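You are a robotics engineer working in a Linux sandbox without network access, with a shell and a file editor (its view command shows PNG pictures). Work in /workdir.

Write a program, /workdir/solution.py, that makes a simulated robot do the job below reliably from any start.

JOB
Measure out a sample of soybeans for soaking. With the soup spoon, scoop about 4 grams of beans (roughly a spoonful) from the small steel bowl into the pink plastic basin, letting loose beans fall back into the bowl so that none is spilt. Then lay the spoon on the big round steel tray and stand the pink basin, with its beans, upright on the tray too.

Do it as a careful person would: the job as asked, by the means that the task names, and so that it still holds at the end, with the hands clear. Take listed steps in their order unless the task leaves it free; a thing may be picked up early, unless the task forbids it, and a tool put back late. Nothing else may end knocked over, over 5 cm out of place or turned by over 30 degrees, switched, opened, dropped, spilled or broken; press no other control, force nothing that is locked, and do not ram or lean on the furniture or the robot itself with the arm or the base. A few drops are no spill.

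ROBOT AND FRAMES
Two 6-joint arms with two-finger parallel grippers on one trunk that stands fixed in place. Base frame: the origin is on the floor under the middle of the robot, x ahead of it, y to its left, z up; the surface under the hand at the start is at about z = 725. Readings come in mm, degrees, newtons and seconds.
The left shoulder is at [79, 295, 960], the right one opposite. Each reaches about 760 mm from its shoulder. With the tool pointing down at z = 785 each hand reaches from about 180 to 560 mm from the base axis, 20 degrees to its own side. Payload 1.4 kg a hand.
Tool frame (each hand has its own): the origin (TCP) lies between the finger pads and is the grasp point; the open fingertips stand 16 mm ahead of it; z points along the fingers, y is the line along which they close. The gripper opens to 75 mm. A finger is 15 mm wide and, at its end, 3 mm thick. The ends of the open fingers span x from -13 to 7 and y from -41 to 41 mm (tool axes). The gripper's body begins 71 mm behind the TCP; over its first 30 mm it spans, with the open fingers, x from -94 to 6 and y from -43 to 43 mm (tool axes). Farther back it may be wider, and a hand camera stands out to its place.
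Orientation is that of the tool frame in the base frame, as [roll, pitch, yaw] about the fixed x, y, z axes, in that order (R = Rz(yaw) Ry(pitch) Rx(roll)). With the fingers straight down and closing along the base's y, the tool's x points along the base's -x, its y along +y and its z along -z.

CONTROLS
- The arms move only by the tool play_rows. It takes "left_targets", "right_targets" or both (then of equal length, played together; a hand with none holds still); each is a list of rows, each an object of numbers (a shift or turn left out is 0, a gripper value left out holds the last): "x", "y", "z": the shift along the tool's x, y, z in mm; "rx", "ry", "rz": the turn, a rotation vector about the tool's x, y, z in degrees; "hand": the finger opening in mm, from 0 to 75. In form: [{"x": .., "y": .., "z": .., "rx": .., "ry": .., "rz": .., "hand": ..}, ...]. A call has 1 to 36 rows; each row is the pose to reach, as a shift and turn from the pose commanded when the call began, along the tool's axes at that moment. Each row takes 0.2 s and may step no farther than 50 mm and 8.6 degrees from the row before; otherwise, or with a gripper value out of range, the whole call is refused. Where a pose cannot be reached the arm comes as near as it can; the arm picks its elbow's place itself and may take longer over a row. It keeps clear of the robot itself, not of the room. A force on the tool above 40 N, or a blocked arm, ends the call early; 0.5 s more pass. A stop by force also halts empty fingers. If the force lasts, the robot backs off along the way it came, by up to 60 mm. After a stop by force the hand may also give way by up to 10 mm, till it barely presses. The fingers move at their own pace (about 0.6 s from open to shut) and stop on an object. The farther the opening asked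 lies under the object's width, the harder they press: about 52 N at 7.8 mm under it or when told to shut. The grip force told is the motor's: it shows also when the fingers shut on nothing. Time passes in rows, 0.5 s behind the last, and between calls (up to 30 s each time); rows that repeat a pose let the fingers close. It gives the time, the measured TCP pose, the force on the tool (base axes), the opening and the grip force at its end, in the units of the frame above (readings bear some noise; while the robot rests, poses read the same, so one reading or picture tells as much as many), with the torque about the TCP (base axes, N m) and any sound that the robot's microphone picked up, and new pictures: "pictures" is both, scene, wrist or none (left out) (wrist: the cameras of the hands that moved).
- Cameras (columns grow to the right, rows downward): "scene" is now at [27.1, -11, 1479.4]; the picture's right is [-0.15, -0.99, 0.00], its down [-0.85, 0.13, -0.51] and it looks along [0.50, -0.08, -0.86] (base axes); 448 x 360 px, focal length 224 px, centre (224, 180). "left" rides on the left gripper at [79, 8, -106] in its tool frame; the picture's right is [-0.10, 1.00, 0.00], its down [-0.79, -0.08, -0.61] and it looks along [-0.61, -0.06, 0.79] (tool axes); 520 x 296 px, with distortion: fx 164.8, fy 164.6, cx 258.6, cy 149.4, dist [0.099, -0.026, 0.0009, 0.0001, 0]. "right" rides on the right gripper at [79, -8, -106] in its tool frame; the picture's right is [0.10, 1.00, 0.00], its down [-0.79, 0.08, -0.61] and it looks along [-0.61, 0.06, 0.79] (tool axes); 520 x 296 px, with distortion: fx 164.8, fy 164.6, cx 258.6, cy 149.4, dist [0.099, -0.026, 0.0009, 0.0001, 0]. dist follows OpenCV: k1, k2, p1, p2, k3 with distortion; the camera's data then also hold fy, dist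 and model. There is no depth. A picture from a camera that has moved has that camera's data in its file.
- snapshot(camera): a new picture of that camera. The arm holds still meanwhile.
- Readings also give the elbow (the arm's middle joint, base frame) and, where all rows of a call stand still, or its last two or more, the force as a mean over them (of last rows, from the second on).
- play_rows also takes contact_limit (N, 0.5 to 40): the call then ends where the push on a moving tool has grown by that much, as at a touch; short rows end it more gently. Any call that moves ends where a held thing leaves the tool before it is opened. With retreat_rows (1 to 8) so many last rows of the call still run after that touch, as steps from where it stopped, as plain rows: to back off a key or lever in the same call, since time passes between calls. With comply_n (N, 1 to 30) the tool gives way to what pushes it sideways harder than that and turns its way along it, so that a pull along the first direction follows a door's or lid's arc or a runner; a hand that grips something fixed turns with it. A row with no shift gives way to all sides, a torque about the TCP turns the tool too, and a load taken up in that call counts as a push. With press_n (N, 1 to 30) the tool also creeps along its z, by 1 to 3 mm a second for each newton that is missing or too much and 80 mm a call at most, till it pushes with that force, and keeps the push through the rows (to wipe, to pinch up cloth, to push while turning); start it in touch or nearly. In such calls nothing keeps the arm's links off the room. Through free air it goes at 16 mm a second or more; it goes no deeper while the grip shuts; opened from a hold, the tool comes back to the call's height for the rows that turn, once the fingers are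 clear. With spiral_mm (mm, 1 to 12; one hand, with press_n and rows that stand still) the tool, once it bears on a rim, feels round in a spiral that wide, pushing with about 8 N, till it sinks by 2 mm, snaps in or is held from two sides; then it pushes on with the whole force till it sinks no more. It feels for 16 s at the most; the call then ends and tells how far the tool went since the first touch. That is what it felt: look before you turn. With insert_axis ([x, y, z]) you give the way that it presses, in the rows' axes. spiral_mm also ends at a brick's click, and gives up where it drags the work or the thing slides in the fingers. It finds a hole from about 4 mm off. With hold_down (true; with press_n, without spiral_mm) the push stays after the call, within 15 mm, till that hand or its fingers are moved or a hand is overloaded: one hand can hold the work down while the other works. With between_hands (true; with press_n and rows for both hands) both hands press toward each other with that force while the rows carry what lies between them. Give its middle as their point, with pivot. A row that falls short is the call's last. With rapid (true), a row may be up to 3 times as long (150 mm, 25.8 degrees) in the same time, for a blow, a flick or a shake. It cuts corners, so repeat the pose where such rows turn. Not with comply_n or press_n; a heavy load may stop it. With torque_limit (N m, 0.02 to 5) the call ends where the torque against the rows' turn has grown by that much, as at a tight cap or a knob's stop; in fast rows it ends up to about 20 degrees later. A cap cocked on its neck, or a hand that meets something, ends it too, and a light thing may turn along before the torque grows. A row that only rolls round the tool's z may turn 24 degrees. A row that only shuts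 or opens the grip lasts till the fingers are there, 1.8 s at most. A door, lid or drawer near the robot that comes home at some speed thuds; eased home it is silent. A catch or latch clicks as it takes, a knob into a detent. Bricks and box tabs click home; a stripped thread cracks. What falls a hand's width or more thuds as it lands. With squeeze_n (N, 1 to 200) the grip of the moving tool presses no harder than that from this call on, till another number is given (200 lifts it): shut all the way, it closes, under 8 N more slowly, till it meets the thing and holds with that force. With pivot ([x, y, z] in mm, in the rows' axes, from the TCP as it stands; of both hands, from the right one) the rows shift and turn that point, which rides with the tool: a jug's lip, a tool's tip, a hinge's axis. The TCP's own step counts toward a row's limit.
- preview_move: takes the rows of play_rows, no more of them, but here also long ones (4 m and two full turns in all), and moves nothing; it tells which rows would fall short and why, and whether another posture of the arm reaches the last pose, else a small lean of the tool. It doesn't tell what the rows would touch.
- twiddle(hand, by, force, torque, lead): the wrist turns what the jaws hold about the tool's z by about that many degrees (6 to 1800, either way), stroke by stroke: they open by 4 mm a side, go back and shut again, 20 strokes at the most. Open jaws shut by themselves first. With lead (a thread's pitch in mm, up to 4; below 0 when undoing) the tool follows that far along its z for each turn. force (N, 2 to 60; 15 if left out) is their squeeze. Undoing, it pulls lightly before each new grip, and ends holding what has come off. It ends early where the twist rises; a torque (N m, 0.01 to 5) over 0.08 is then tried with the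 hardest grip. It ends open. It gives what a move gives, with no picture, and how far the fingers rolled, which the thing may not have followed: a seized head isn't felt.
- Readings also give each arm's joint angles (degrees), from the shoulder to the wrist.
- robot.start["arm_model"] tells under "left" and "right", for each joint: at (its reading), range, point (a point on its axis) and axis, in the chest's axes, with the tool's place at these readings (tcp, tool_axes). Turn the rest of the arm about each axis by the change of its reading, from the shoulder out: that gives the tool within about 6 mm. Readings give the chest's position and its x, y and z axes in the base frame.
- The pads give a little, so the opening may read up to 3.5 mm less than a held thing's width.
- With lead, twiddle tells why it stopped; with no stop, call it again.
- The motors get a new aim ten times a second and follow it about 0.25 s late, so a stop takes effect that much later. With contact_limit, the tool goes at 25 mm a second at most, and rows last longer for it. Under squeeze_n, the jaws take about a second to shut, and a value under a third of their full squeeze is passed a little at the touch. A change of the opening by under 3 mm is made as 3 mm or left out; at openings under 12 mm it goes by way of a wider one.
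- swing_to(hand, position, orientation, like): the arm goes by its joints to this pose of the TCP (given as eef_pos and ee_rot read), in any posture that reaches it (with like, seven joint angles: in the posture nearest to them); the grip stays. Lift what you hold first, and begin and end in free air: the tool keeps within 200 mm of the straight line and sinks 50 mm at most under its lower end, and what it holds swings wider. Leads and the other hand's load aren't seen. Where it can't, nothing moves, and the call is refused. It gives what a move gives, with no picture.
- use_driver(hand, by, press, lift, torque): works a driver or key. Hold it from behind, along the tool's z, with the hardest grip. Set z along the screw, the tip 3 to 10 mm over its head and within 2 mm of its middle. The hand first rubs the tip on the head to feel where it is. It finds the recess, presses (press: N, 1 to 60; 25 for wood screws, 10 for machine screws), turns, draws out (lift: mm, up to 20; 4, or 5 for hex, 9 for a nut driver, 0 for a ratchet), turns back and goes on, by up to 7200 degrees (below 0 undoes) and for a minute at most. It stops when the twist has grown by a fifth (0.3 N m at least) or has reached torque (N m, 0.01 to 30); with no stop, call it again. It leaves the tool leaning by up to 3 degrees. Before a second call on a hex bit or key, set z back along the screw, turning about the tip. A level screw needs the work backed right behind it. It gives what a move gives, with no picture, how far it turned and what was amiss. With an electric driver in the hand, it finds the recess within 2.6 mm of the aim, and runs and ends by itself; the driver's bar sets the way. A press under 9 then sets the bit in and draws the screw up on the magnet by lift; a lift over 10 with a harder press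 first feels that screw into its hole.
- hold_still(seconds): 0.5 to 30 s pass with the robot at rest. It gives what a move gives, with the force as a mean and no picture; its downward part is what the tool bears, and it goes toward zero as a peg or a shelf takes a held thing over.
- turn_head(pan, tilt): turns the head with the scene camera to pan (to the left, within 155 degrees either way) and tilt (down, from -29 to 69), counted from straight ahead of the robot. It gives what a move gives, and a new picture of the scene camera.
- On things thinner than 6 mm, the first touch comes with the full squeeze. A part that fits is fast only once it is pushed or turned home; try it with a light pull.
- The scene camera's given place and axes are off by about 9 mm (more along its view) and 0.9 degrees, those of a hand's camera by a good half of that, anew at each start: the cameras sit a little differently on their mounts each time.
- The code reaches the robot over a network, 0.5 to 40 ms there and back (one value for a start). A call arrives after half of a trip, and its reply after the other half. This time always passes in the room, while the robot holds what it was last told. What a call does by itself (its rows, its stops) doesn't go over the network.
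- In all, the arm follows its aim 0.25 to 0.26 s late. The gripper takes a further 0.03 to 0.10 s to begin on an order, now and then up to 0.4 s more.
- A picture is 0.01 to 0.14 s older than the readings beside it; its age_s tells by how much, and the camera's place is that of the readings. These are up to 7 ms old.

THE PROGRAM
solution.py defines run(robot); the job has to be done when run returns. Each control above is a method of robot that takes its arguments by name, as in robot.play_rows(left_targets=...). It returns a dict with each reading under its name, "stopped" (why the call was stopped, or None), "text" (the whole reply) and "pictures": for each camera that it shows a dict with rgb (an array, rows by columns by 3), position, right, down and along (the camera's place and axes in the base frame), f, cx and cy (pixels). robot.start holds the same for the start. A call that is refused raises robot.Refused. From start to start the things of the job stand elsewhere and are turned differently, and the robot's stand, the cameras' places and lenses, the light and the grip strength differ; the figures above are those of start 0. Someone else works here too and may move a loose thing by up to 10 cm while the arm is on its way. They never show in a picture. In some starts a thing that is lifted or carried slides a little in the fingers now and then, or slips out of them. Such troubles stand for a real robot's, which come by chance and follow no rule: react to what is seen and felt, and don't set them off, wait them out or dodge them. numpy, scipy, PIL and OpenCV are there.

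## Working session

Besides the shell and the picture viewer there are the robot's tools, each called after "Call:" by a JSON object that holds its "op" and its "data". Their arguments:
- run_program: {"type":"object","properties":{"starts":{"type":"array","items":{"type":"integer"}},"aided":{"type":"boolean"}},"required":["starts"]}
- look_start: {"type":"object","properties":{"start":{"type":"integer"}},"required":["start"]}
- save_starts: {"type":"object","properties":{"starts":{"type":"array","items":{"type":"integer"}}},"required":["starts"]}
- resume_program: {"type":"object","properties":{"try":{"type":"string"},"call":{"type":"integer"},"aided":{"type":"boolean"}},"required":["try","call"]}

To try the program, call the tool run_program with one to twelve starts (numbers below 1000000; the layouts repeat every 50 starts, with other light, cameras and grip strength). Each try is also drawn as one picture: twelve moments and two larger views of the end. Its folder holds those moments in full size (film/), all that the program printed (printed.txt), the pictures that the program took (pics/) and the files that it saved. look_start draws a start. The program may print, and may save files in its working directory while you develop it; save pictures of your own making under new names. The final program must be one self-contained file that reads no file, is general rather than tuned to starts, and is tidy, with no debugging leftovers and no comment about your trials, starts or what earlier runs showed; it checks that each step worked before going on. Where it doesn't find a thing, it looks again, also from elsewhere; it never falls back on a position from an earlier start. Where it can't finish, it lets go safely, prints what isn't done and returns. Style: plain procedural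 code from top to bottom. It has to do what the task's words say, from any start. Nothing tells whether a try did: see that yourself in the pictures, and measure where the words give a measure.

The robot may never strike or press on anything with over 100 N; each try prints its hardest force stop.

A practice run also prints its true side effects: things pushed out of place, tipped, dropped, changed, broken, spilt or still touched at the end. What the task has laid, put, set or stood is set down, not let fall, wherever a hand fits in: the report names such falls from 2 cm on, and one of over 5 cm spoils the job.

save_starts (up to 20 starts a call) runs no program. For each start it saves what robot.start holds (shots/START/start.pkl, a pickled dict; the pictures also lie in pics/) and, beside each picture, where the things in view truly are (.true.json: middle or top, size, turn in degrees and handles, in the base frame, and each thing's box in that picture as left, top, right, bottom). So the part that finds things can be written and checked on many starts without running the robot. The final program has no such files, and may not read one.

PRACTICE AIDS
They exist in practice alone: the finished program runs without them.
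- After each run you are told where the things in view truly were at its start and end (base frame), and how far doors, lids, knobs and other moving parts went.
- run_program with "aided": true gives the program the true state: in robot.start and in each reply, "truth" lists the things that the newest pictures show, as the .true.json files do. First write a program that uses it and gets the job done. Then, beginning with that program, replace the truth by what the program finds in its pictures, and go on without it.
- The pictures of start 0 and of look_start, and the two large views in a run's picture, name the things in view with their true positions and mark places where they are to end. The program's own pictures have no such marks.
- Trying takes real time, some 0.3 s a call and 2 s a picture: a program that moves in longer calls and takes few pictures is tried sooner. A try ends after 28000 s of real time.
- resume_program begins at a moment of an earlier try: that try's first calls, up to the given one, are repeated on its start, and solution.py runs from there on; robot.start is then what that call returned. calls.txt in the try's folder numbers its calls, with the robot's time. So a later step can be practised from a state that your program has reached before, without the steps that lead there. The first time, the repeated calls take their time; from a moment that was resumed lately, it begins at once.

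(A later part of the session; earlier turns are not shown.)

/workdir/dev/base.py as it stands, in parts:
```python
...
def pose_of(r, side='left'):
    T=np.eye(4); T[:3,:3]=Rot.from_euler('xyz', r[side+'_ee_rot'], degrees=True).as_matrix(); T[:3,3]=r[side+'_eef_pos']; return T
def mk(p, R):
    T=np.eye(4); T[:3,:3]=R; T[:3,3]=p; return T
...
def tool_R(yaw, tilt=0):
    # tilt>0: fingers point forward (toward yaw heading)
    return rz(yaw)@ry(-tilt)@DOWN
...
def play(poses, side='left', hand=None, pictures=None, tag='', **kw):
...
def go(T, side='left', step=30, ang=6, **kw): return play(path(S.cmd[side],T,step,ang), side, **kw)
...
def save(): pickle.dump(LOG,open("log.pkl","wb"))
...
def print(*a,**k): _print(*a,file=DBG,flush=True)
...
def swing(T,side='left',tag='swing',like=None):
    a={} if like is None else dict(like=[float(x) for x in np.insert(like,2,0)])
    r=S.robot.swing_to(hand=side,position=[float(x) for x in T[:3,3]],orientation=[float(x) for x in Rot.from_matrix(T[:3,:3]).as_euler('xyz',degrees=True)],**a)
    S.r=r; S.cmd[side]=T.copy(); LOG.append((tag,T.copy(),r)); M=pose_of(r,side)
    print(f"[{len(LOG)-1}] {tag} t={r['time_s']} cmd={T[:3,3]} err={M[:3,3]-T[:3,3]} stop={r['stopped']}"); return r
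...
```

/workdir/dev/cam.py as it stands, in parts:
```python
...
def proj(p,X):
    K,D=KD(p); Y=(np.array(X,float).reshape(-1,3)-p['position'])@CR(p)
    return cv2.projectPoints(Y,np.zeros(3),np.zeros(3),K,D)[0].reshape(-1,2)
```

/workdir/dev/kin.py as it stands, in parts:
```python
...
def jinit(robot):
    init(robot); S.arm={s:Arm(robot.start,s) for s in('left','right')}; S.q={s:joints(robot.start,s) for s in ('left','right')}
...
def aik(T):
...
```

```bash
cd /workdir; cat dev/t8.py; cat dev/cam.py; cat dev/fit.py; cat dev/tags.py; cat dev/mont.py; cat dev/dry.py
```

```text
def run(robot):
    jinit(robot); A=S.arm['left']
    go(mk([230,-450,1000],tool_R(-30,0)),side='right',tag='park')
    r=robot.start; a=25
    G=mk([-32,0,19.5],tool_R(180,-a))
    def spoon(r):
        s=truth(r).get('soup spoon',None) or truth(robot.start)['soup spoon']; return mk([s['centre'][0],s['centre'][1],725],rz(s['yaw']-90))
    up=lambda T,d: mk(T[:3,3]+[0,0,d],T[:3,:3])
    r=jgo(up(spoon(r)@G,110),hand=36,pictures='wrist',tag='sp')
    for k in range(3):
        P=spoon(r); r=lgo(up(P@G,18),pictures='wrist',tag='sp')
        if np.linalg.norm(spoon(r)-P)<3: break
        lgo(up(P@G,110)); r=jgo(up(spoon(r)@G,110),pictures='wrist',tag='sp')
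    lgo(up(P@G,-8),step=6,tag='touch'); r=play([S.cmd['left']]*5,hand=0,tag='shut')
    r=lgo(up(P@G,110),pictures='wrist',tag='lifted'); print(truth(r).get('soup spoon'))
    def T(*a,**k): return spoon_at(*a,**k)@G
    b=np.array(truth(robot.start)['steel bowl']['centre'])
    for n,shed in enumerate((35,55,65,75)):
        h=radial(b)+85
        r=jgo(T(b,h,20,830,5),tag='to')
        r=lgo(T(b,h,20,805,10),pictures='wrist',tag='over'); t=truth(r); print(t['soup spoon'])
        off=np.array(t['soup spoon']['centre'])-(pose_of(r)@np.linalg.inv(G)@[0,0,6.5,1])[:3]; print('off',off); off=off if np.linalg.norm(off)<25 else off*0
        b=np.array(t['steel bowl']['centre']); c=b-off
        P=[T(c,h,s,z-off[2],th) for s,z,th in [(-10,775,45),(10,755,45),(35,751,36),(43,760,28),(42,775,22),(25,785,25)]]
        lgo(P[0],tag='entry'); r=lgo(P[1:],step=6,ang=3,pictures='wrist',tag='scooped')
        r=lgo([T(c,h+max(0,shed-50)*.5,10,780-off[2],shed)]*3,step=8,ang=5,pictures='wrist',tag='shed')
        r=lgo([T(c,h,25,805-off[2],10)],step=10,ang=6,pictures='wrist',tag='level')
        d=np.array([60,300,0])+unit(-8+n*11)*300; h2=radial(d)+70
        r=lgo([T(c,h,25,830,10)],tag='carry'); r=jgo(T(d,h2,0,830,10),tag='carry',step=25)
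        r=lgo(T(d,h2,0,760,10),pictures='wrist',tag='load')
        q=solve(T(d,h2,0,760,10))
        def steep(th):
            best=min(((abs(aik(T(d,x,0,742,th))[1:4].sum()-178),x) for x in np.arange(h2-10,h2+80,.5) if solve(T(d,x,0,742,th)) is not None)); return T(d,best[1],0,742,th)
        jgo(steep(50),tag='tilt')
        for th in (80,90,100,108): r=jgo(steep(th),ang=4,pictures='wrist',tag=f'th{th}')
        jgo(steep(50),tag='tilt',ang=8)
        r=jgo(T(d,h2,75,765,0),pictures='wrist',tag='pile')
        lgo(T(d,h2,75,830,0))
    save()
import numpy as np, cv2, pickle, json
np.set_printoptions(precision=1, suppress=True, linewidth=160)
def KD(p):
    return np.array([[p['f'],0,p['cx']],[0,p.get('fy',p['f']),p['cy']],[0,0,1.]]), np.array(p.get('dist',[0,0,0,0,0]),float)
def CR(p): return np.array([p['right'],p['down'],p['along']],float).T
def rays(p,uv):
    K,D=KD(p); n=cv2.undistortPoints(np.array(uv,float).reshape(-1,1,2),K,D).reshape(-1,2)
    d=np.c_[n,np.ones(len(n))]@CR(p).T; return d/np.linalg.norm(d,axis=1)[:,None]
def onz(p,uv,z):
    d=rays(p,uv); c=np.array(p['position']); return c+d*((z-c[2])/d[:,2])[:,None]
def proj(p,X):
    K,D=KD(p); Y=(np.array(X,float).reshape(-1,3)-p['position'])@CR(p)
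    return cv2.projectPoints(Y,np.zeros(3),np.zeros(3),K,D)[0].reshape(-1,2)
from cam import *
from scipy.spatial.transform import Rotation as Rot
from scipy.optimize import least_squares
from scipy import ndimage as ndi
def circ(c,r,z,n=120):
    a=np.arange(n)*2*np.pi/n; u=np.c_[np.cos(a),np.sin(a),0*a]; t=np.c_[-np.sin(a),np.cos(a),0*a]
    return np.array([c[0],c[1],z])+r*u,t
def moved(p,x):
    q=dict(p); R=Rot.from_rotvec(x[3:],degrees=True).as_matrix(); q['position']=np.array(p['position'])+x[:3]
    for k in('right','down','along'): q[k]=R@np.array(p[k])
    return q
def lab(p):
    return cv2.GaussianBlur(cv2.cvtColor(p['rgb'].astype(np.float32)/255,cv2.COLOR_RGB2Lab)*np.float32([1,2,2]),(0,0),0.7)
def gmask(p):
    g=p['rgb'].max(2)<70; g=cv2.morphologyEx(g.astype(np.uint8),cv2.MORPH_OPEN,np.ones((3,3)))
    n,l=cv2.connectedComponents(g); m=l==l[285,275]
    return cv2.dilate(ndi.binary_fill_holes(m).astype(np.uint8),np.ones((9,9)))>0
def fitcam(p,X,Tn,x0=None,wins=(14,8,5,3,2,2)):
    I=lab(p); M=gmask(p); H,W=M.shape; x=np.zeros(6) if x0 is None else x0
    for w in wins:
        q=moved(p,x); ok=((X-q['position'])@q['along'])/np.linalg.norm(X-q['position'],axis=1)>0.5
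        uv=proj(q,X); t=proj(q,X+Tn)-uv; t/=np.linalg.norm(t,axis=1)[:,None]; n=np.c_[t[:,1],-t[:,0]]
        ok&=(uv[:,0]>3)&(uv[:,0]<W-4)&(uv[:,1]>3)&(uv[:,1]<H-4)
        ok[ok]&=~M[uv[ok,1].astype(int),uv[ok,0].astype(int)]
        s=np.arange(-w-1,w+1.01,.25); P=(uv[ok,None]+s[None,:,None]*n[ok,None]).astype(np.float32)
        V=cv2.remap(I,P[...,0],P[...,1],cv2.INTER_CUBIC,borderMode=cv2.BORDER_REPLICATE)
        G=np.linalg.norm(V[:,8:]-V[:,:-8],axis=2); s=s[4:-4]
        k=(G*np.exp(-.5*(s/w)**2)).argmax(1); tgt=uv[ok]+s[k,None]*n[ok]; wt=np.minimum(G[np.arange(len(k)),k]/8,1)
        f=lambda x: np.r_[wt*((proj(moved(p,x),X[ok])-tgt)*n[ok]).sum(1),x[:3]/15,x[3:]/4]
        r=least_squares(f,x,loss='cauchy',f_scale=max(w/5,.5)); x=r.x
    return x,np.median(np.abs(r.fun[:-6])),ok.sum()
def model(T):
    Xs=[circ(T['steel bowl']['centre'],60,785),circ(T['plastic basin']['centre'],70,775.5),circ(T['round tray']['centre'],170,744,200)]
    return np.vstack([a for a,b in Xs]),np.vstack([b for a,b in Xs])
def truths(s):
    T={}
    for c in ('scene','left','right'):
        for t in json.load(open(f'shots/{s}/pics/000_{c}.true.json'))['things']: T[t['name']]=t
    return T
def rect(p,c,z,half,res):
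    g=np.arange(-half,half,res); Y,Xg=np.meshgrid(g,g); P=np.c_[(c[0]-Xg).ravel(),(c[1]-Y).ravel(),np.full(Xg.size,z)]
    uv=proj(p,P).astype(np.float32).reshape(len(g),len(g),2); return cv2.remap(p['rgb'],uv[...,0],uv[...,1],cv2.INTER_CUBIC)
import sys,pickle,cv2,numpy as np
# tags.py out scale crop tags runs...   one row per run (wrapped)
out,sc=sys.argv[1],float(sys.argv[2]); c=[int(x) for x in sys.argv[3].split(',')]; tags=sys.argv[4].split(','); cols=int(sys.argv[5]); ims=[]
for run in sys.argv[6:]:
    for i,(tag,_,r) in enumerate(pickle.load(open(run+'/log.pkl','rb'))):
        if tag in tags and 'left' in r.get('pictures',{}):
            im=cv2.resize(r['pictures']['left']['rgb'][c[1]:c[3],c[0]:c[2],::-1],None,fx=sc,fy=sc,interpolation=cv2.INTER_CUBIC if sc>1 else cv2.INTER_AREA)
            cv2.putText(im,f"{run.split('start')[-1]}/{i} {tag}",(2,im.shape[0]-4),0,0.4,(255,255,0),1); ims.append(im)
while len(ims)%cols: ims.append(ims[0]*0)
cv2.imwrite(out,np.vstack([np.hstack(ims[i:i+cols]) for i in range(0,len(ims),cols)]))
import sys,cv2,numpy as np,os
# usage: mont.py out scale cols files...
out,sc,cols=sys.argv[1],float(sys.argv[2]),int(sys.argv[3]); fs=sys.argv[4:]
crop=None
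if fs[0].startswith('crop='): crop=[int(x) for x in fs[0][5:].split(',')]; fs=fs[1:]
ims=[]
for f in fs:
    im=cv2.imread(f)
    if crop: im=im[crop[1]:crop[3],crop[0]:crop[2]]
    im=cv2.resize(im,None,fx=sc,fy=sc,interpolation=cv2.INTER_CUBIC if sc>1 else cv2.INTER_AREA)
    p=f.split('/'); lab=(p[-3].split('_')[-1]+'/' if len(p)>2 else '')+p[-1][:-4]
    cv2.putText(im,lab,(3,12),0,0.45,(0,255,255),1); ims.append(im)
H=max(i.shape[0] for i in ims); W=max(i.shape[1] for i in ims)
rows=(len(ims)+cols-1)//cols; M=np.zeros((rows*H,cols*W,3),np.uint8)
for k,i in enumerate(ims): M[k//cols*H:k//cols*H+i.shape[0],k%cols*W:k%cols*W+i.shape[1]]=i
cv2.imwrite(out,M)
# kinematic dry run of solution.py from a logged moment
import sys,pickle,numpy as np,runpy,os
from scipy.spatial.transform import Rotation as Rot
exec(open('dev/base.py').read()); exec(open('dev/kin.py').read())
import json
if len(sys.argv)>2:
    L=pickle.load(open(sys.argv[1]+'/log.pkl','rb')); st=dict(L[int(sys.argv[2])][2]); st['arm_model']=L[0][2]['arm_model']
else:
    st=pickle.load(open(f'shots/{sys.argv[1]}/start.pkl','rb')); st['truth']=sum((json.load(open(f'shots/{sys.argv[1]}/pics/000_{c}.true.json'))['things'] for c in('scene','left')),[])
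class Rb:
    start=st; T=pose_of(st)
    def out(s):
        r=dict(st); r['left_eef_pos']=s.T[:3,3]; r['left_ee_rot']=Rot.from_matrix(s.T[:3,:3]).as_euler('xyz',degrees=True); q=aik(s.T)
        r['left_joint angles']=np.insert(q,2,0); return r
    def swing_to(s,hand,position,orientation,like=None):
        if hand=='left': s.T=mk(position,Rot.from_euler('xyz',orientation,degrees=True).as_matrix())
        return s.out()
    def play_rows(s,left_targets=None,**k):
        if left_targets:
            r=left_targets[-1]; s.T=s.T@mk([r['x'],r['y'],r['z']],Rot.from_rotvec([r['rx'],r['ry'],r['rz']],degrees=True).as_matrix())
        return s.out()
    def snapshot(s,camera): return s.out()
os.makedirs('/tmp/dry',exist_ok=True); os.chdir('/tmp/dry'); runpy.run_path('/workdir/solution.py')['run'](Rb())
os.system('grep "short\|unreach" dbg.txt | head -4; grep "^\[" dbg.txt | tail -1')
```

```bash
cd /workdir; ls runs/013_start4 runs/013_start4/film; head -40 runs/013_start4/dbg.txt | cut -c1-260; echo; head -40 runs/013_start34/dbg.txt | cut -c1-260
```

```text
runs/013_start4:
calls.txt
dbg.txt
film
film.png
log.pkl
pics
printed.txt
solution.py

runs/013_start4/film:
00_0s.png
01_13s.png
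02_25s.png
03_42s.png
04_55s.png
05_66s.png
06_78s.png
07_92s.png
08_104s.png
09_125s.png
10_139s.png
11_152s.png
[1] park t=3.5 cmd=[ 230. -450. 1000.] err=[-0.5 -0.6 -0.1] rot=[-0.1 -0.  -0.2] F=[-2.9, 3.9, -3.1] w=75.1 stop=None
[2] sp t=5.7 cmd=[381.4 315.1 853.2] err=[ 0.8 -0.6  0.7] rot=[-0.1 -0.6  0.7] F=[1.8, -0.6, 0.1] w=36.0 stop=None
     want [380.9 315.4 854.8] off [ 1.3 -0.9 -0.9] dq [ 0.1  0.3 -0.5  0.2 -0.   0.3]
[3] sp t=7.2 cmd=[376.3 317.1 757.8] err=[ 2.7 -1.9  8.4] rot=[ 0.1 -0.6 -0. ] F=[-3.2, 0.7, 5.5] w=36.0 stop=None
     want [380.5 315.5 762.5] off [-1.5 -0.3  3.7] dq [ 0.1 -0.5  0.1  0.7 -0.  -0. ]
[4] touch t=8.7 cmd=[382.  316.5 733. ] err=[ 1.3 -1.6 31.4] rot=[-0.1  0.3 -0.2] F=[-5.4, 0.4, 13.1] w=36.0 stop=None
     want [380.5 315.5 736.5] off [ 2.8 -0.6 27.9] dq [-0.  -3.2 -1.3  4.5 -0.1 -0. ]
[5] shut t=10.6 cmd=[382.  316.5 733. ] err=[ 1.9 -1.4 11.9] rot=[-0.2 -0.3 -0.2] F=[1.0, 0.6, 5.2] w=0.0 stop=None
[6] lifted t=12.5 cmd=[383.2 316.  859.7] err=[-3.3 -0.4 -5.3] rot=[-0.2  1.   0. ] F=[8.2, -1.0, -2.6] w=0.0 stop=None
     want [380.5 315.5 854.5] off [-0.6  0.1 -0.1] dq [-0.  -0.  -0.   0.1 -0.  -0.1]
{'name': 'soup spoon', 'centre': [352.0, 330.0, 731.0], 'size': [40.0, 135.0, 13.0], 'yaw': -117.0, 'tilt': 0, 'foot_top_z': [725.0, 738.0]}
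[7] to t=16.6 cmd=[375.9  34.  848.3] err=[-1.   0.6 -3.7] rot=[0.5 0.6 0.2] F=[-1.0, 3.0, -0.9] w=0.0 stop=None
     want [376.3  34.7 845.5] off [-1.4 -0.1 -0.9] dq [ 0.1  0.1 -0.1  0.3 -0.1 -0.1]
[8] over t=17.5 cmd=[377.4  37.1 830.8] err=[-0.9 -1.2 -3.2] rot=[0.7 0.  0. ] F=[0.9, -3.1, -0.3] w=0.0 stop=None
     want [377.   36.3 828.7] off [-0.5 -0.4 -1.1] dq [ 0.1  0.3 -0.2  0.1  0.2  0.2]
{'name': 'soup spoon', 'centre': [352.0, 330.0, 731.0], 'size': [40.0, 135.0, 13.0], 'yaw': -117.0, 'tilt': 0, 'foot_top_z': [725.0, 738.0]}
off [-40.9 269.8 -78.3]
[9] entry t=19.8 cmd=[375.9  39.4 852.3] err=[-1.5 -0.4 -5.8] rot=[0.6 0.3 0.1] F=[6.0, -6.2, -1.4] w=0.0 stop=None
     want [377.6  37.2 850. ] off [-3.2  1.8 -3.5] dq [ 0.1  0.2  0.5 -0.1  0.1  0.1]
[10] scooped t=24.1 cmd=[385.7  44.6 839.2] err=[-0.8  3.  -7.1] rot=[0.9 0.6 0. ] F=[3.1, -3.4, -2.9] w=0.0 stop=None
     want [385.   48.3 832.9] off [-0.1 -0.7 -0.8] dq [ 0.1  0.3 -0.5  0.3 -0.   0.1]
[11] shed t=25.4 cmd=[380.4  46.1 844.7] err=[-0.1 -0.8 -5.5] rot=[0.6 0.1 0. ] F=[3.0, -3.1, -0.4] w=0.0 stop=None
     want [382.   43.8 842.4] off [-1.7  1.5 -3.2] dq [0.1 0.4 0.1 0.1 0.1 0.1]
[12] level t=26.9 cmd=[379.3  39.7 826.6] err=[-1.1 -0.   1.8] rot=[-0.6  0.3 -0.2] F=[-3.2, 3.2, 1.1] w=0.0 stop=None
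     want [379.8  40.5 828.7] off [-1.6 -0.8 -0.3] dq [ 0.1 -0.1  0.2  0.1 -0.3 -0.1]
[13] carry t=27.9 cmd=[382.7  40.1 860.4] err=[-3.5  1.9 -9. ] rot=[ 0.7  1.2 -0.2] F=[-0.8, 1.5, -2.8] w=0.0 stop=None
     want [379.8  40.5 853.7] off [-0.6  1.5 -2.3] dq [-0.2  0.2  0.2 -0.  -0.2  0. ]
[14] carry t=29.8 cmd=[312.4 174.3 855.4] err=[-2.  -1.4 -1.7] rot=[0.2 0.5 0.1] F=[2.3, -4.1, -1.4] w=0.0 stop=None
     want [311.9 172.5 854. ] off [-1.5  0.4 -0.3] dq [ 0.2 -0.   0.1  0.2  0.1  0.2]
[15] load t=31.1 cmd=[308.5 176.2 779.2] err=[ 1.3 -3.4  4. ] rot=[-0.4 -0.6  0.1] F=[-0.4, -0.3, 2.2] w=0.0 stop=None
     want [311.6 172.7 783.7] off [-1.8  0.1 -0.5] dq [ 0.1  0.   0.1  0.1 -0.2  0.2]
[16] tilt t=33.2 cmd=[352.1 199.4 827.9] err=[-3.3  1.1 -3.6] rot=[ 0.4  0.8 -0. ] F=[2.4, -0.9, -1.1] w=0.0 stop=None
     want [348.2 200.  822.7] off [0.6 0.5 1.6] dq [-0.1 -0.1 -0.3  0.5  0.  -0.1]
[17] th80 t=35.8 cmd=[359.4 248.1 843.2] err=[-0.3 -0.5 -2.5] rot=[ 0.4  0.5 -0.1] F=[-2.4, -1.2, -0.3] w=0.0 stop=None
     want [359.8 247.7 841.4] off [-0.7 -0.1 -0.7] dq [ 0.1 -0.2  0.3 -0.4  0.3  0.1]
[18] th90 t=37.1 cmd=[352.  263.8 838.1] err=[0.4 0.2 1.8] rot=[ 0.8 -0.3 -0.2] F=[-0.7, -1.4, 1.6] w=0.0 stop=None
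     want [355.  264.4 841.7] off [-2.6 -0.4 -1.8] dq [ 0.1 -0.   0.5 -0.1  0.4 -0.1]
[19] th100 t=38.5 cmd=[342.8 278.1 836. ] err=[-0.5  0.1  1.3] rot=[ 0.8 -0.3 -0.3] F=[0.1, 0.2, 1.6] w=0.0 stop=None
     want [346.1 279.3 839.1] off [-3.8 -1.1 -1.8] dq [-0.1 -0.   0.4  0.6  0.3 -0.5]
[20] th108 t=39.6 cmd=[334.2 288.  832.3] err=[-1.4 -0.6  1. ] rot=[ 1.1 -0.5 -0.3] F=[-0.5, 0.9, 2.3] w=0.0 stop=None

[1] park t=3.5 cmd=[ 230. -450. 1000.] err=[-1.9 -1.6 -1.9] rot=[-0.2  0.  -0.2] F=[-2.3, 3.3, -2.9] w=75.0 stop=None
[2] sp t=7.1 cmd=[273.1 135.  850.7] err=[ 1.5 -1.9  4.8] rot=[-0.7 -0.2  0.7] F=[0.1, -0.5, 0.9] w=36.0 stop=None
     want [274.8 133.  854.7] off [-0.2  0.1  0.8] dq [-0.1  0.1 -0.4  0.5 -0.2  0.1]
[3] sp t=8.7 cmd=[272.1 136.3 758.9] err=[ 0.9 -3.8  1.6] rot=[-0.7 -0.2  0.7] F=[-0.1, 0.8, 1.6] w=36.0 stop=None
     want [274.8 133.1 762.5] off [-1.8 -0.6 -2. ] dq [ 0.1  0.5 -0.3  0.1 -0.3  0.3]
[4]  t=10.2 cmd=[278.  132.  859.1] err=[-2.6  2.4 -6.1] rot=[0.6 0.7 0.4] F=[1.4, -1.7, -3.5] w=36.0 stop=None
     want [274.8 133.1 854.5] off [ 0.6  1.3 -1.5] dq [-0.3  0.2  0.1 -0.2  0.  -0. ]
[5] sp t=11.2 cmd=[324.3 158.4 852.4] err=[-3.1  2.9  2. ] rot=[-0.3 -0.1  0.3] F=[-1.0, -0.7, 0.3] w=36.0 stop=None
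     want [321.1 158.9 854.7] off [ 0.1  2.4 -0.3] dq [-0.3 -0.5  0.7 -0.6  0.1 -0.1]
[6] sp t=12.7 cmd=[316.6 160.8 758. ] err=[ 2.7 -0.  20.3] rot=[ 0.7 -0.8 -0.1] F=[-2.1, 1.4, 10.5] w=35.9 stop=None
     want [321.1 159.  762.5] off [-1.8  1.8 15.8] dq [ 0.3 -2.  -0.1  3.   0.7  0.6]
[7] touch t=14.3 cmd=[322.7 158.2 733.2] err=[-1.9  1.8 44.7] rot=[ 2.5 -0.4 -0.5] F=[-5.2, 0.8, 22.6] w=35.5 stop=None
     want [321.1 159.  736.5] off [-0.3  1.  41.4] dq [ 0.6 -5.1 -1.2  7.9  1.5  0.8]
[8] shut t=16.0 cmd=[322.7 158.2 733.2] err=[-3.1  0.9 11.7] rot=[ 1.4 -0.  -0.2] F=[-0.7, -2.2, 3.8] w=0.0 stop=None
[9] lifted t=17.8 cmd=[323.4 157.5 858.8] err=[ 0.1  1.8 -4.4] rot=[ 1.   0.4 -0.2] F=[0.4, 0.1, -3.0] w=0.0 stop=None
     want [321.1 159.  854.5] off [ 2.4  0.3 -0.1] dq [-0.2  0.4 -0.6  0.2  0.2 -0.3]
{'name': 'soup spoon', 'centre': [320.0, 192.0, 731.0], 'size': [40.0, 135.0, 13.0], 'yaw': -178.0, 'tilt': 0, 'foot_top_z': [725.0, 738.0]}
[10] to t=19.8 cmd=[377.2  32.  842.9] err=[-2.   1.8  1.9] rot=[-0.2 -0.   0.5] F=[-3.0, 5.9, 1.9] w=0.0 stop=None
     want [376.   34.8 845.3] off [-0.8 -1.  -0.5] dq [ 0.2 -0.2  0.3 -0.4  0.   0.2]
[11] over t=20.7 cmd=[377.4  37.1 830.8] err=[-0.4 -0.4 -2.7] rot=[ 0.8 -0.1  0.1] F=[4.0, -8.2, -1.0] w=0.0 stop=None
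     want [377.   36.3 828.7] off [ 0.   0.4 -0.6] dq [ 0.   0.1 -0.1  0.1  0.3  0.1]
{'name': 'soup spoon', 'centre': [320.0, 192.0, 731.0], 'size': [40.0, 135.0, 13.0], 'yaw': -178.0, 'tilt': 0, 'foot_top_z': [725.0, 738.0]}
off [-73.4 130.9 -78.9]
[12] entry t=23.1 cmd=[349.8  35.8 852.2] err=[ 0.5 -0.3 -4.3] rot=[ 0.6  0.1 -0.1] F=[0.4, -1.1, -0.2] w=0.0 stop=None
     want [349.6  35.2 850. ] off [ 0.7  0.3 -2.1] dq [ 0.   0.2  0.1 -0.4  0.2 -0.1]
[13] scooped t=27.4 cmd=[357.6  42.6 838.9] err=[-2.1  4.4 -6.9] rot=[0.9 0.4 0.2] F=[0.1, 0.4, -4.2] w=0.0 stop=None
     want [357.   46.3 832.9] off [-1.5  0.7 -0.9] dq [ 0.1 -0.2  0.4 -0.2  0.1  0.4]
[14] shed t=28.8 cmd=[352.4  44.2 844.5] err=[ 0.5 -0.2 -3.1] rot=[ 0.5 -0.2  0.2] F=[1.5, -1.1, -0.2] w=0.0 stop=None
     want [354.   41.8 842.4] off [-1.1  2.2 -1. ] dq [ 0.  -0.2  0.5 -0.2  0.3  0.2]
[15] level t=30.3 cmd=[351.4  37.7 826.8] err=[-1.1 -0.   2.4] rot=[-0.6  0.2 -0.1] F=[-1.0, 2.1, 0.7] w=0.0 stop=None
     want [351.8  38.5 828.7] off [-1.5 -0.8  0.5] dq [ 0.2 -0.1 -0.   0.1 -0.3 -0. ]
[16] carry t=31.4 cmd=[354.8  37.7 860.1] err=[-3.9  1.5 -6.7] rot=[0.5 0.8 0. ] F=[4.3, -4.6, -2.1] w=0.0 stop=None
     want [351.8  38.5 853.7] off [-0.9  0.7 -0.3] dq [-0.  -0.1  0.2 -0.  -0.1  0.2]
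[17] carry t=33.1 cmd=[312.1 174.4 855.3] err=[-0.2 -1.6 -0.6] rot=[0.1 0.4 0.1] F=[5.7, -5.1, -1.5] w=0.0 stop=None
     want [311.6 172.6 853.9] off [0.3 0.2 0.8] dq [-0.1 -0.1 -0.   0.1 -0.  -0. ]
[18] load t=34.5 cmd=[307.9 175.  779.6] err=[ 1.3 -2.2  3.8] rot=[-0.5 -0.5  0.2] F=[-2.0, 1.2, 3.0] w=0.0 stop=None
     want [311.6 172.7 783.7] off [-2.4  0.1 -0.3] dq [ 0.3 -0.2  0.4 -0.  -0.1  0.3]
[19] tilt t=36.6 cmd=[351.8 199.5 827.8] err=[-3.1  0.6 -3.2] rot=[ 0.7  0.6 -0. ] F=[1.5, -2.2, -1.8] w=0.0 stop=None
     want [347.9 200.1 822.6] off [0.8 0.  2. ] dq [ 0.2 -0.2 -0.3  0.3  0.3  0. ]
[20] th80 t=39.2 cmd=[359.1 248.2 843.1] err=[-0.7  0.4 -3.2] rot=[ 0.6  0.7 -0.1] F=[1.6, 0.5, -1.3] w=0.0 stop=None
```

```bash
cd /workdir; python3 dev/tags.py dev/m0.png 1 130,0,400,200 sp,lifted 4 runs/013_start4 runs/013_start34 runs/013_start44; ls start0/pics; cat start0/pics/000_scene.json | head -50
```

```text
000_left.json
000_left.png
000_right.json
000_right.png
000_scene.json
000_scene.png
{"position": [27.1, -11.0, 1479.4], "right": [-0.1481, -0.989, 0.0], "down": [-0.8508, 0.1274, -0.5099], "along": [0.5043, -0.0755, -0.8602], "f": 224.5, "cx": 224.0, "cy": 180.0, "age_s": 0.037}
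```

View /workdir/dev/m0.png

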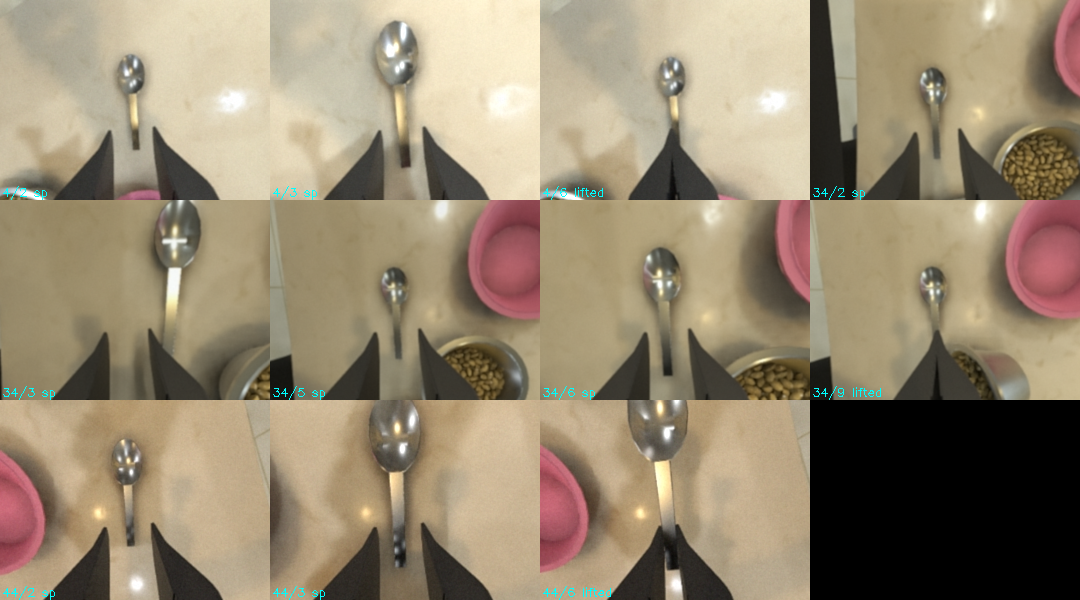

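View /workdir/start0/pics/000_scene.png

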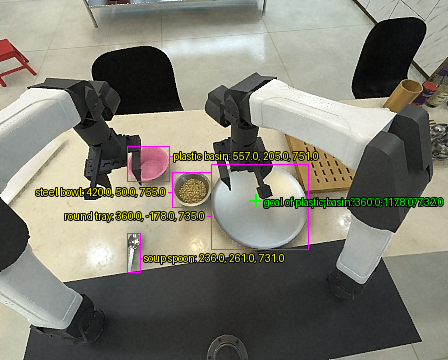

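```bash
cd /workdir; python3 dev/tags.py dev/m0.png 1.5 170,0,350,130 load,th108,pile 6 runs/013_start14 runs/013_start40 runs/013_start44; cat runs/013_start44/printed.txt | tail -20; python3 - <<'E'
import pickle
L=pickle.load(open('runs/013_start44/log.pkl','rb'))
print([t['name'] for t in L[0][2]['truth']])
for t in L[-2][2]['truth']: print(t)
print(L[-2][2].keys())
E
```

```text
['soup spoon', 'steel bowl', 'plastic basin', 'round tray']
{'name': 'soup spoon', 'centre': [324.0, 435.0, 775.0], 'size': [40.0, 135.0, 13.0], 'yaw': -173.0, 'tilt': 25, 'foot_top_z': [739.0, 811.0]}
{'name': 'steel bowl', 'centre': [365.0, 31.0, 755.0], 'size': [120.0, 120.0, 61.0], 'yaw': 90.0, 'tilt': 0, 'foot_top_z': [725.0, 786.0]}
{'name': 'plastic basin', 'centre': [538.0, 168.0, 751.0], 'size': [140.0, 140.0, 51.0], 'yaw': -77.0, 'tilt': 0, 'foot_top_z': [725.0, 776.0]}
{'name': 'round tray', 'centre': [410.0, -228.0, 735.0], 'size': [340.0, 340.0, 20.0], 'yaw': 90.0, 'tilt': 0, 'foot_top_z': [725.0, 745.0]}
{'name': 'tea cup', 'centre': [452.0, -669.0, 781.0], 'size': [60.0, 60.0, 45.0], 'yaw': 90.0, 'tilt': 0, 'foot_top_z': [759.0, 804.0]}
{'name': 'tea tray', 'centre': [565.0, -600.0, 742.0], 'size': [390.0, 320.0, 34.0], 'yaw': 87.0, 'tilt': 0, 'foot_top_z': [725.0, 759.0]}
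dict_keys(['stopped', 'text', 'time_s', 'left_eef_pos', 'left_ee_rot', 'left_wrist_force', 'left_moment', 'left_grip_width', 'left_gripper_force', 'left_joint angles', 'left_elbow', 'right_eef_pos', 'right_ee_rot', 'right_wrist_force', 'right_moment', 'right_grip_width', 'right_gripper_force', 'right_joint angles', 'right_elbow', "left joints allow a turn about the tool's z of", 'chest position', 'chest axes', 'head pan, tilt', 'truth', 'pictures'])
```

View /workdir/dev/m0.png

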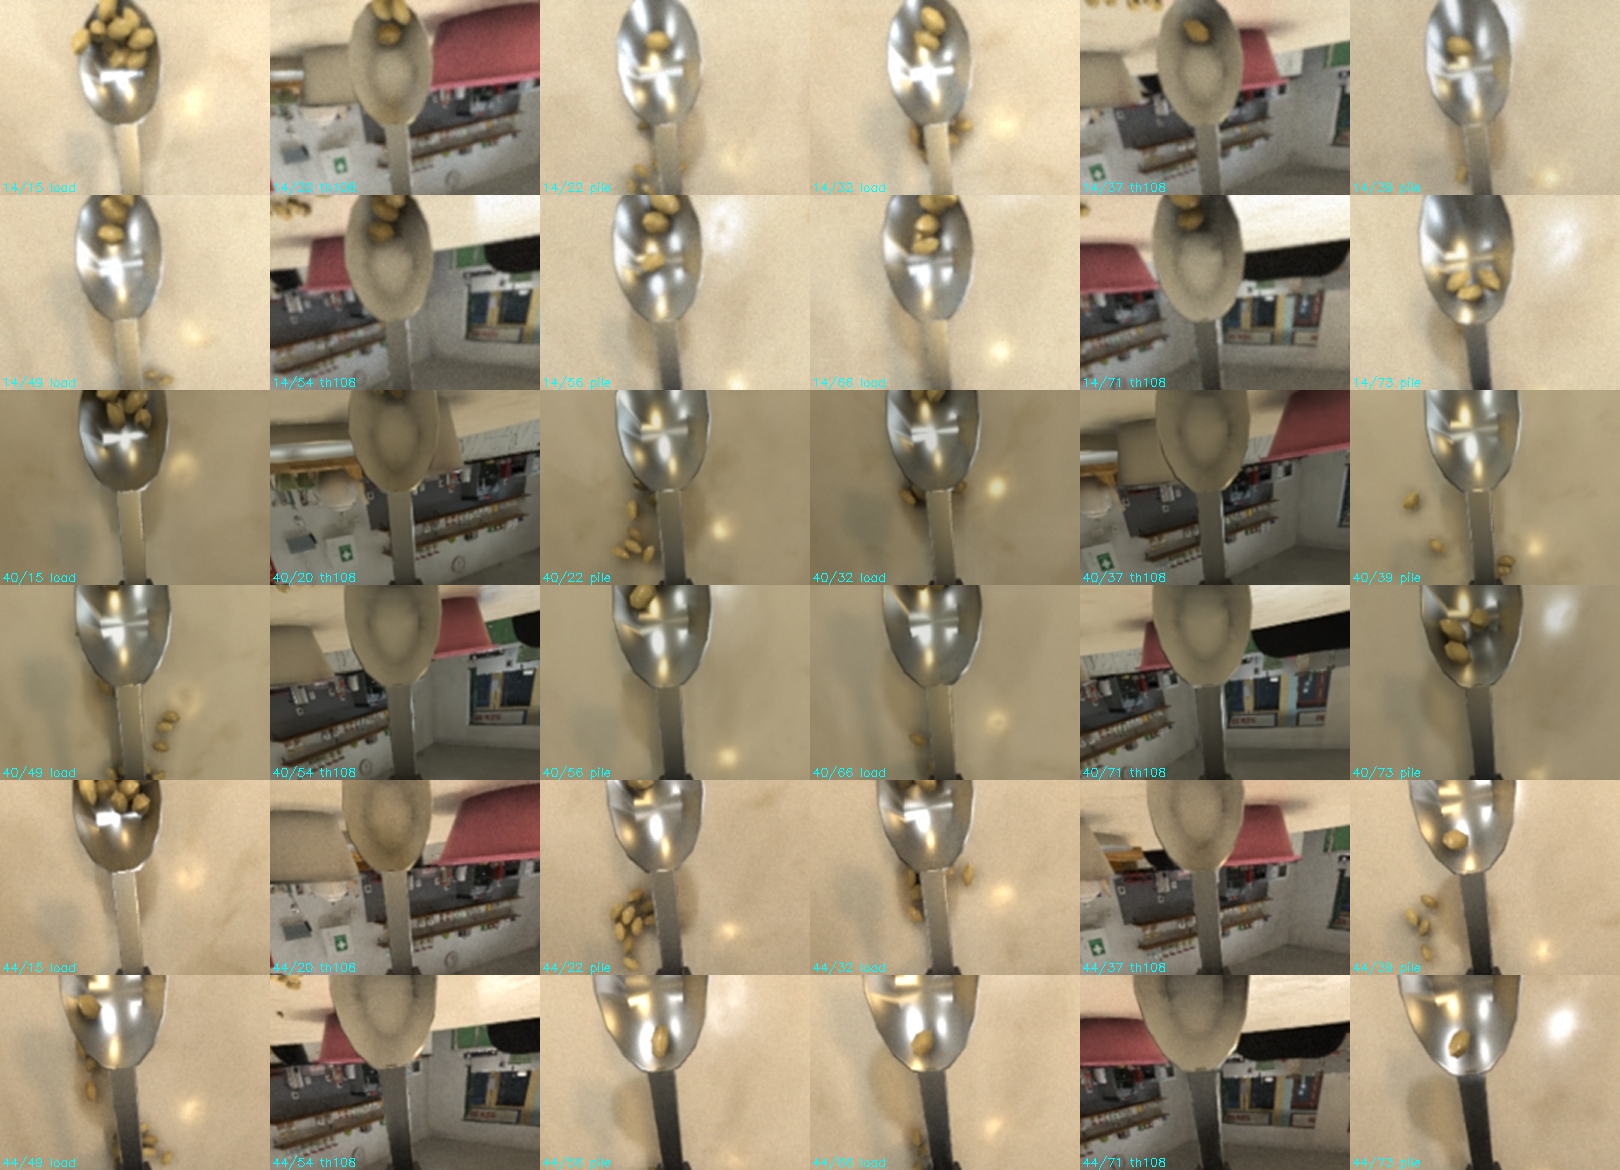

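```bash
cd /workdir; python3 -c "
import cv2
print(cv2.imread('runs/013_start4/film/01_13s.png').shape, cv2.imread('runs/013_start4/film.png').shape)"; cat dev/t7.py | head -40; cat runs/013_start44/calls.txt | head -5
```

```text
(400, 640, 3) (1000, 1280, 3)
TIP=np.array([67.5,0,13.])
def spoon_at(c,h,s,z,th,roll=0,side=0):
    R=rz(h)@ry(th)@rx(roll); p=np.array([c[0],c[1],0])+unit(h)*s+unit(h+90)*side+[0,0,z]
    return mk(p-R@TIP,R)
def grip_from_truth(r):
    t=truth(r)['soup spoon']; M=pose_of(r); print(t)
    h=t['yaw']-90; a=np.degrees(np.arcsin(M[2,0]))  # tool x elevation
    return t,M
def run(robot):
    jinit(robot); A=S.arm['left']
    swing(pose_of(robot.start),like=joints(robot.start))
    b=np.array(truth(robot.start)['steel bowl']['centre'])
    G=mk([-33.5,0,19.5],tool_R(180,-17))    # tool in the spoon's frame
    def T(*a,**k): return spoon_at(*a,**k)@G
    trials=[[(-15,772,52),(8,748,50),(30,745,42),(43,753,31),(46,768,22),(42,790,12),(35,805,5)],
            [(-20,770,49),(-10,745,51),(20,742,48),(38,745,38),(44,756,29),(46,770,20),(42,790,10),(35,805,5)],
            [(-10,772,40),(15,755,40),(40,752,33),(46,760,26),(47,772,18),(42,790,10),(35,805,5)]]
    rad=np.degrees(np.arctan2(b[1]-300,b[0]-60)); h=rad-80
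    jgo(T(b,h,20,840,0))
    r=lgo(T(b,h,20,805,10),pictures='wrist',tag='over'); print(truth(r)['soup spoon'],'expected',spoon_at(b,h,20,805,10)@[0,0,6.5,1],h)
    off=np.array(truth(r)['soup spoon']['centre'])-(pose_of(r)@np.linalg.inv(G)@[0,0,6.5,1])[:3]; print('off',off); off=off if np.linalg.norm(off)<25 else np.array([-7.,0,0])
    b=b-off
    for k,tr in enumerate(trials):
        P=[T(b,h,s,z-off[2],th) for s,z,th in tr]
        r=lgo(P[0],pictures='wrist',tag='entry'); print(truth(r)['soup spoon'])
        r=lgo(P[1:-3],step=6,ang=3,pictures='wrist',tag='dig'); print(truth(r)['soup spoon'],truth(r)['steel bowl'])
        r=lgo(P[-3:],step=6,ang=3,pictures='wrist',tag='lift'); print(truth(r)['soup spoon'],truth(r)['steel bowl'])
        if k<2: r=lgo([T(b,h,20,795,20),T(b,h,20,768,53)],step=10,ang=5,pictures='wrist',tag='back')
    c=np.array([380,200,0]); h2=-105
    lgo([T(b,h,20,810,5),T(c,h2,0,810,5),T(c,h2,0,745,5),T(c,h2,0,735,70)],step=15,ang=5,pictures='wrist',tag='table')
    r=lgo([T(c+[0,-60,0],h2,0,760,0)],pictures='both',tag='look'); 
    save()
1 3.1 s play_rows
2 6.2 s play_rows
3 7.8 s play_rows
4 9.3 s play_rows
5 11.2 s play_rows
```

View /workdir/runs/013_start44/film/01_13s.png

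```text
The path /workdir/runs/013_start44/film/01_13s.png does not exist. Please provide a valid path.
```

View /workdir/runs/013_start4/film/01_13s.png

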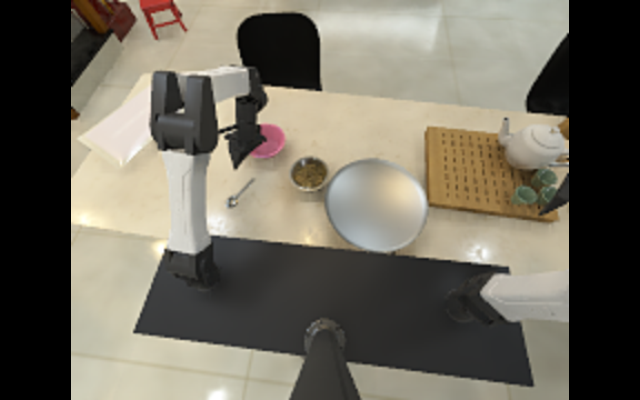

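```bash
cd /workdir; cat > dev/t9.py <<'E'
def run(robot):
    jinit(robot)
    go(mk([230,-450,1000],tool_R(-30,0)),side='right',tag='park')
    v=np.array([0.8,0.25,-0.55]); v/=np.linalg.norm(v); z=np.array([0.25,-0.8,0]); z/=np.linalg.norm(z)
    r=robot.turn_head(pan=17.4,tilt=33.3); c=np.array(r['pictures']['scene']['position'])+235*v+70*z
    for name,y in (('side',v),('side2',-v),('front',np.cross(z,v)),('back',-np.cross(z,v))):
        T=mk(c+(44*np.cross(y,z) if name[0]=='s' else 0)*0.3,np.c_[np.cross(y,z),y,z])
        print(name,aik(T))
        try: swing(T,tag=name)
        except robot.Refused as e: print(e); continue
        for h in (75,36,0):
            play([T]*3,hand=h,pictures='scene',tag=f'{name}{h}')
    save()
E
cat dev/base.py dev/kin.py dev/t9.py > solution.py
```

```text
(no output)
```

Call:
{"op": "run_program", "data": {"starts": [0], "aided": true}}

```text
start 0: the program ran to its end; ended at 15 s after 12 calls; force stops 0; side effects: none; picture: runs/014_start0/film.png
truly, at the start (base frame, mm): soup spoon middle [236.0, 261.0, 731.0], turned 82.0 degrees; steel bowl middle [420.0, 50.0, 755.0], turned 90.0 degrees; plastic basin middle [557.0, 205.0, 751.0], turned 6.0 degrees; round tray middle [360.0, -178.0, 735.0], turned 90.0 degrees
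truly, at the end (base frame, mm): soup spoon middle [236.0, 261.0, 731.0], turned 82.0 degrees; steel bowl middle [420.0, 50.0, 755.0], turned 90.0 degrees; plastic basin middle [557.0, 205.0, 751.0], turned 6.0 degrees; round tray middle [360.0, -178.0, 735.0], turned 90.0 degrees; tea cup middle [401.0, -619.0, 781.0], turned 90.0 degrees; tea tray middle [515.0, -550.0, 742.0], turned 87.0 degrees; tea cup middle [472.0, -698.0, 781.0], turned 90.0 degrees; teapot middle [569.0, -663.0, 818.0], turned -120.0 degrees
```

```bash
cd /workdir; cut -c1-200 runs/014_start0/dbg.txt; cat > dev/a10.py <<'E'
exec(open('dev/base.py').read().split('_print=')[0]); from cam import *
L=pickle.load(open('runs/014_start0/log.pkl','rb')); ims=[]
for tag,_,r in L[1:]:
    if 'scene' in r.get('pictures',{}):
        p=r['pictures']['scene']; T=pose_of(r); side=tag[0]=='s'
        a=np.arange(-130,130,.6); b=np.arange(-210,40,.6); A,B=np.meshgrid(a,b)
        P=np.c_[A.ravel(),0*A.ravel(),B.ravel()] if side else np.c_[0*A.ravel()-44,A.ravel(),B.ravel()]
        uv=proj(p,P@T[:3,:3].T+T[:3,3]).astype(np.float32).reshape(*A.shape,2)
        im=cv2.remap(p['rgb'],uv[...,0],uv[...,1],cv2.INTER_CUBIC); im=(255*(im/255)**.6).astype(np.uint8)[...,::-1].copy()
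        for x in range(-100,101,50): cv2.line(im,(int((x+130)/.6),0),(int((x+130)/.6),999),(0,255,255) if x==0 else (0,160,0),1)
        for z in range(-200,1,50): cv2.line(im,(0,int((z+210)/.6)),(999,int((z+210)/.6)),(0,255,255) if z==0 else (0,160,0),1)
        cv2.putText(im,tag,(3,15),0,.5,(0,0,255),1); ims.append(im)
while len(ims)%3: ims.append(ims[0]*0)
cv2.imwrite('dev/m0.png',np.vstack([np.hstack(ims[i:i+3]) for i in range(0,len(ims),3)]))
E
python3 dev/a10.py
```

```text
[1] park t=3.1 cmd=[ 230. -450. 1000.] err=[-2.3  0.9  0.5] rot=[-0.5 -0.1 -0.2] F=[-4.1, 3.4, -2.9] w=75.0 stop=None
side [ 34.9 -11.2  63.5  37.7  52.3  33.3]
[2] side t=5.5 cmd=[ 250.6   19.4 1379.5] err=[-11.1   8.6  22.1] stop=None
[3] side75 t=6.7 cmd=[ 250.6   19.4 1379.5] err=[-0.1 -0.3  3.9] rot=[-0.5 -0.8 -0.1] F=[1.0, -0.8, 1.6] w=75.0 stop=None
[4] side36 t=8.0 cmd=[ 250.6   19.4 1379.5] err=[ 0.9 -0.9  0.9] rot=[-0.2 -0.4 -0.2] F=[1.4, -0.3, 3.0] w=36.1 stop=None
[5] side0 t=9.3 cmd=[ 250.6   19.4 1379.5] err=[ 0.5 -0.2 -0.3] rot=[ 0.1 -0.1 -0.1] F=[-0.7, 0.9, -3.8] w=0.0 stop=None
side2 [  43.4  -23.5   87.1   26.4   60.7 -146.7]
it found no way there; nothing moved
front [ 49.2 -16.2  67.1  39.1  66.5 -56.7]
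[6] front t=10.7 cmd=[ 257.5   21.6 1390.6] err=[ 0.8 -0.5  0. ] stop=None
[7] front75 t=12.2 cmd=[ 257.5   21.6 1390.6] err=[ 0.7 -0.5  0.1] rot=[-0.1  0.1 -0.2] F=[0.9, 0.0, 1.2] w=75.0 stop=None
[8] front36 t=13.5 cmd=[ 257.5   21.6 1390.6] err=[ 0.5 -0.6  0.1] rot=[-0.1  0.1 -0.2] F=[1.1, -0.1, 1.8] w=36.1 stop=None
[9] front0 t=15.0 cmd=[ 257.5   21.6 1390.6] err=[ 1.  -0.3  0.1] rot=[-0.1  0.1 -0.1] F=[0.6, -1.3, 0.2] w=0.0 stop=None
back [ 30.7 -17.7  83.6  24.1  48.  123.3]
it found no way there; nothing moved
```

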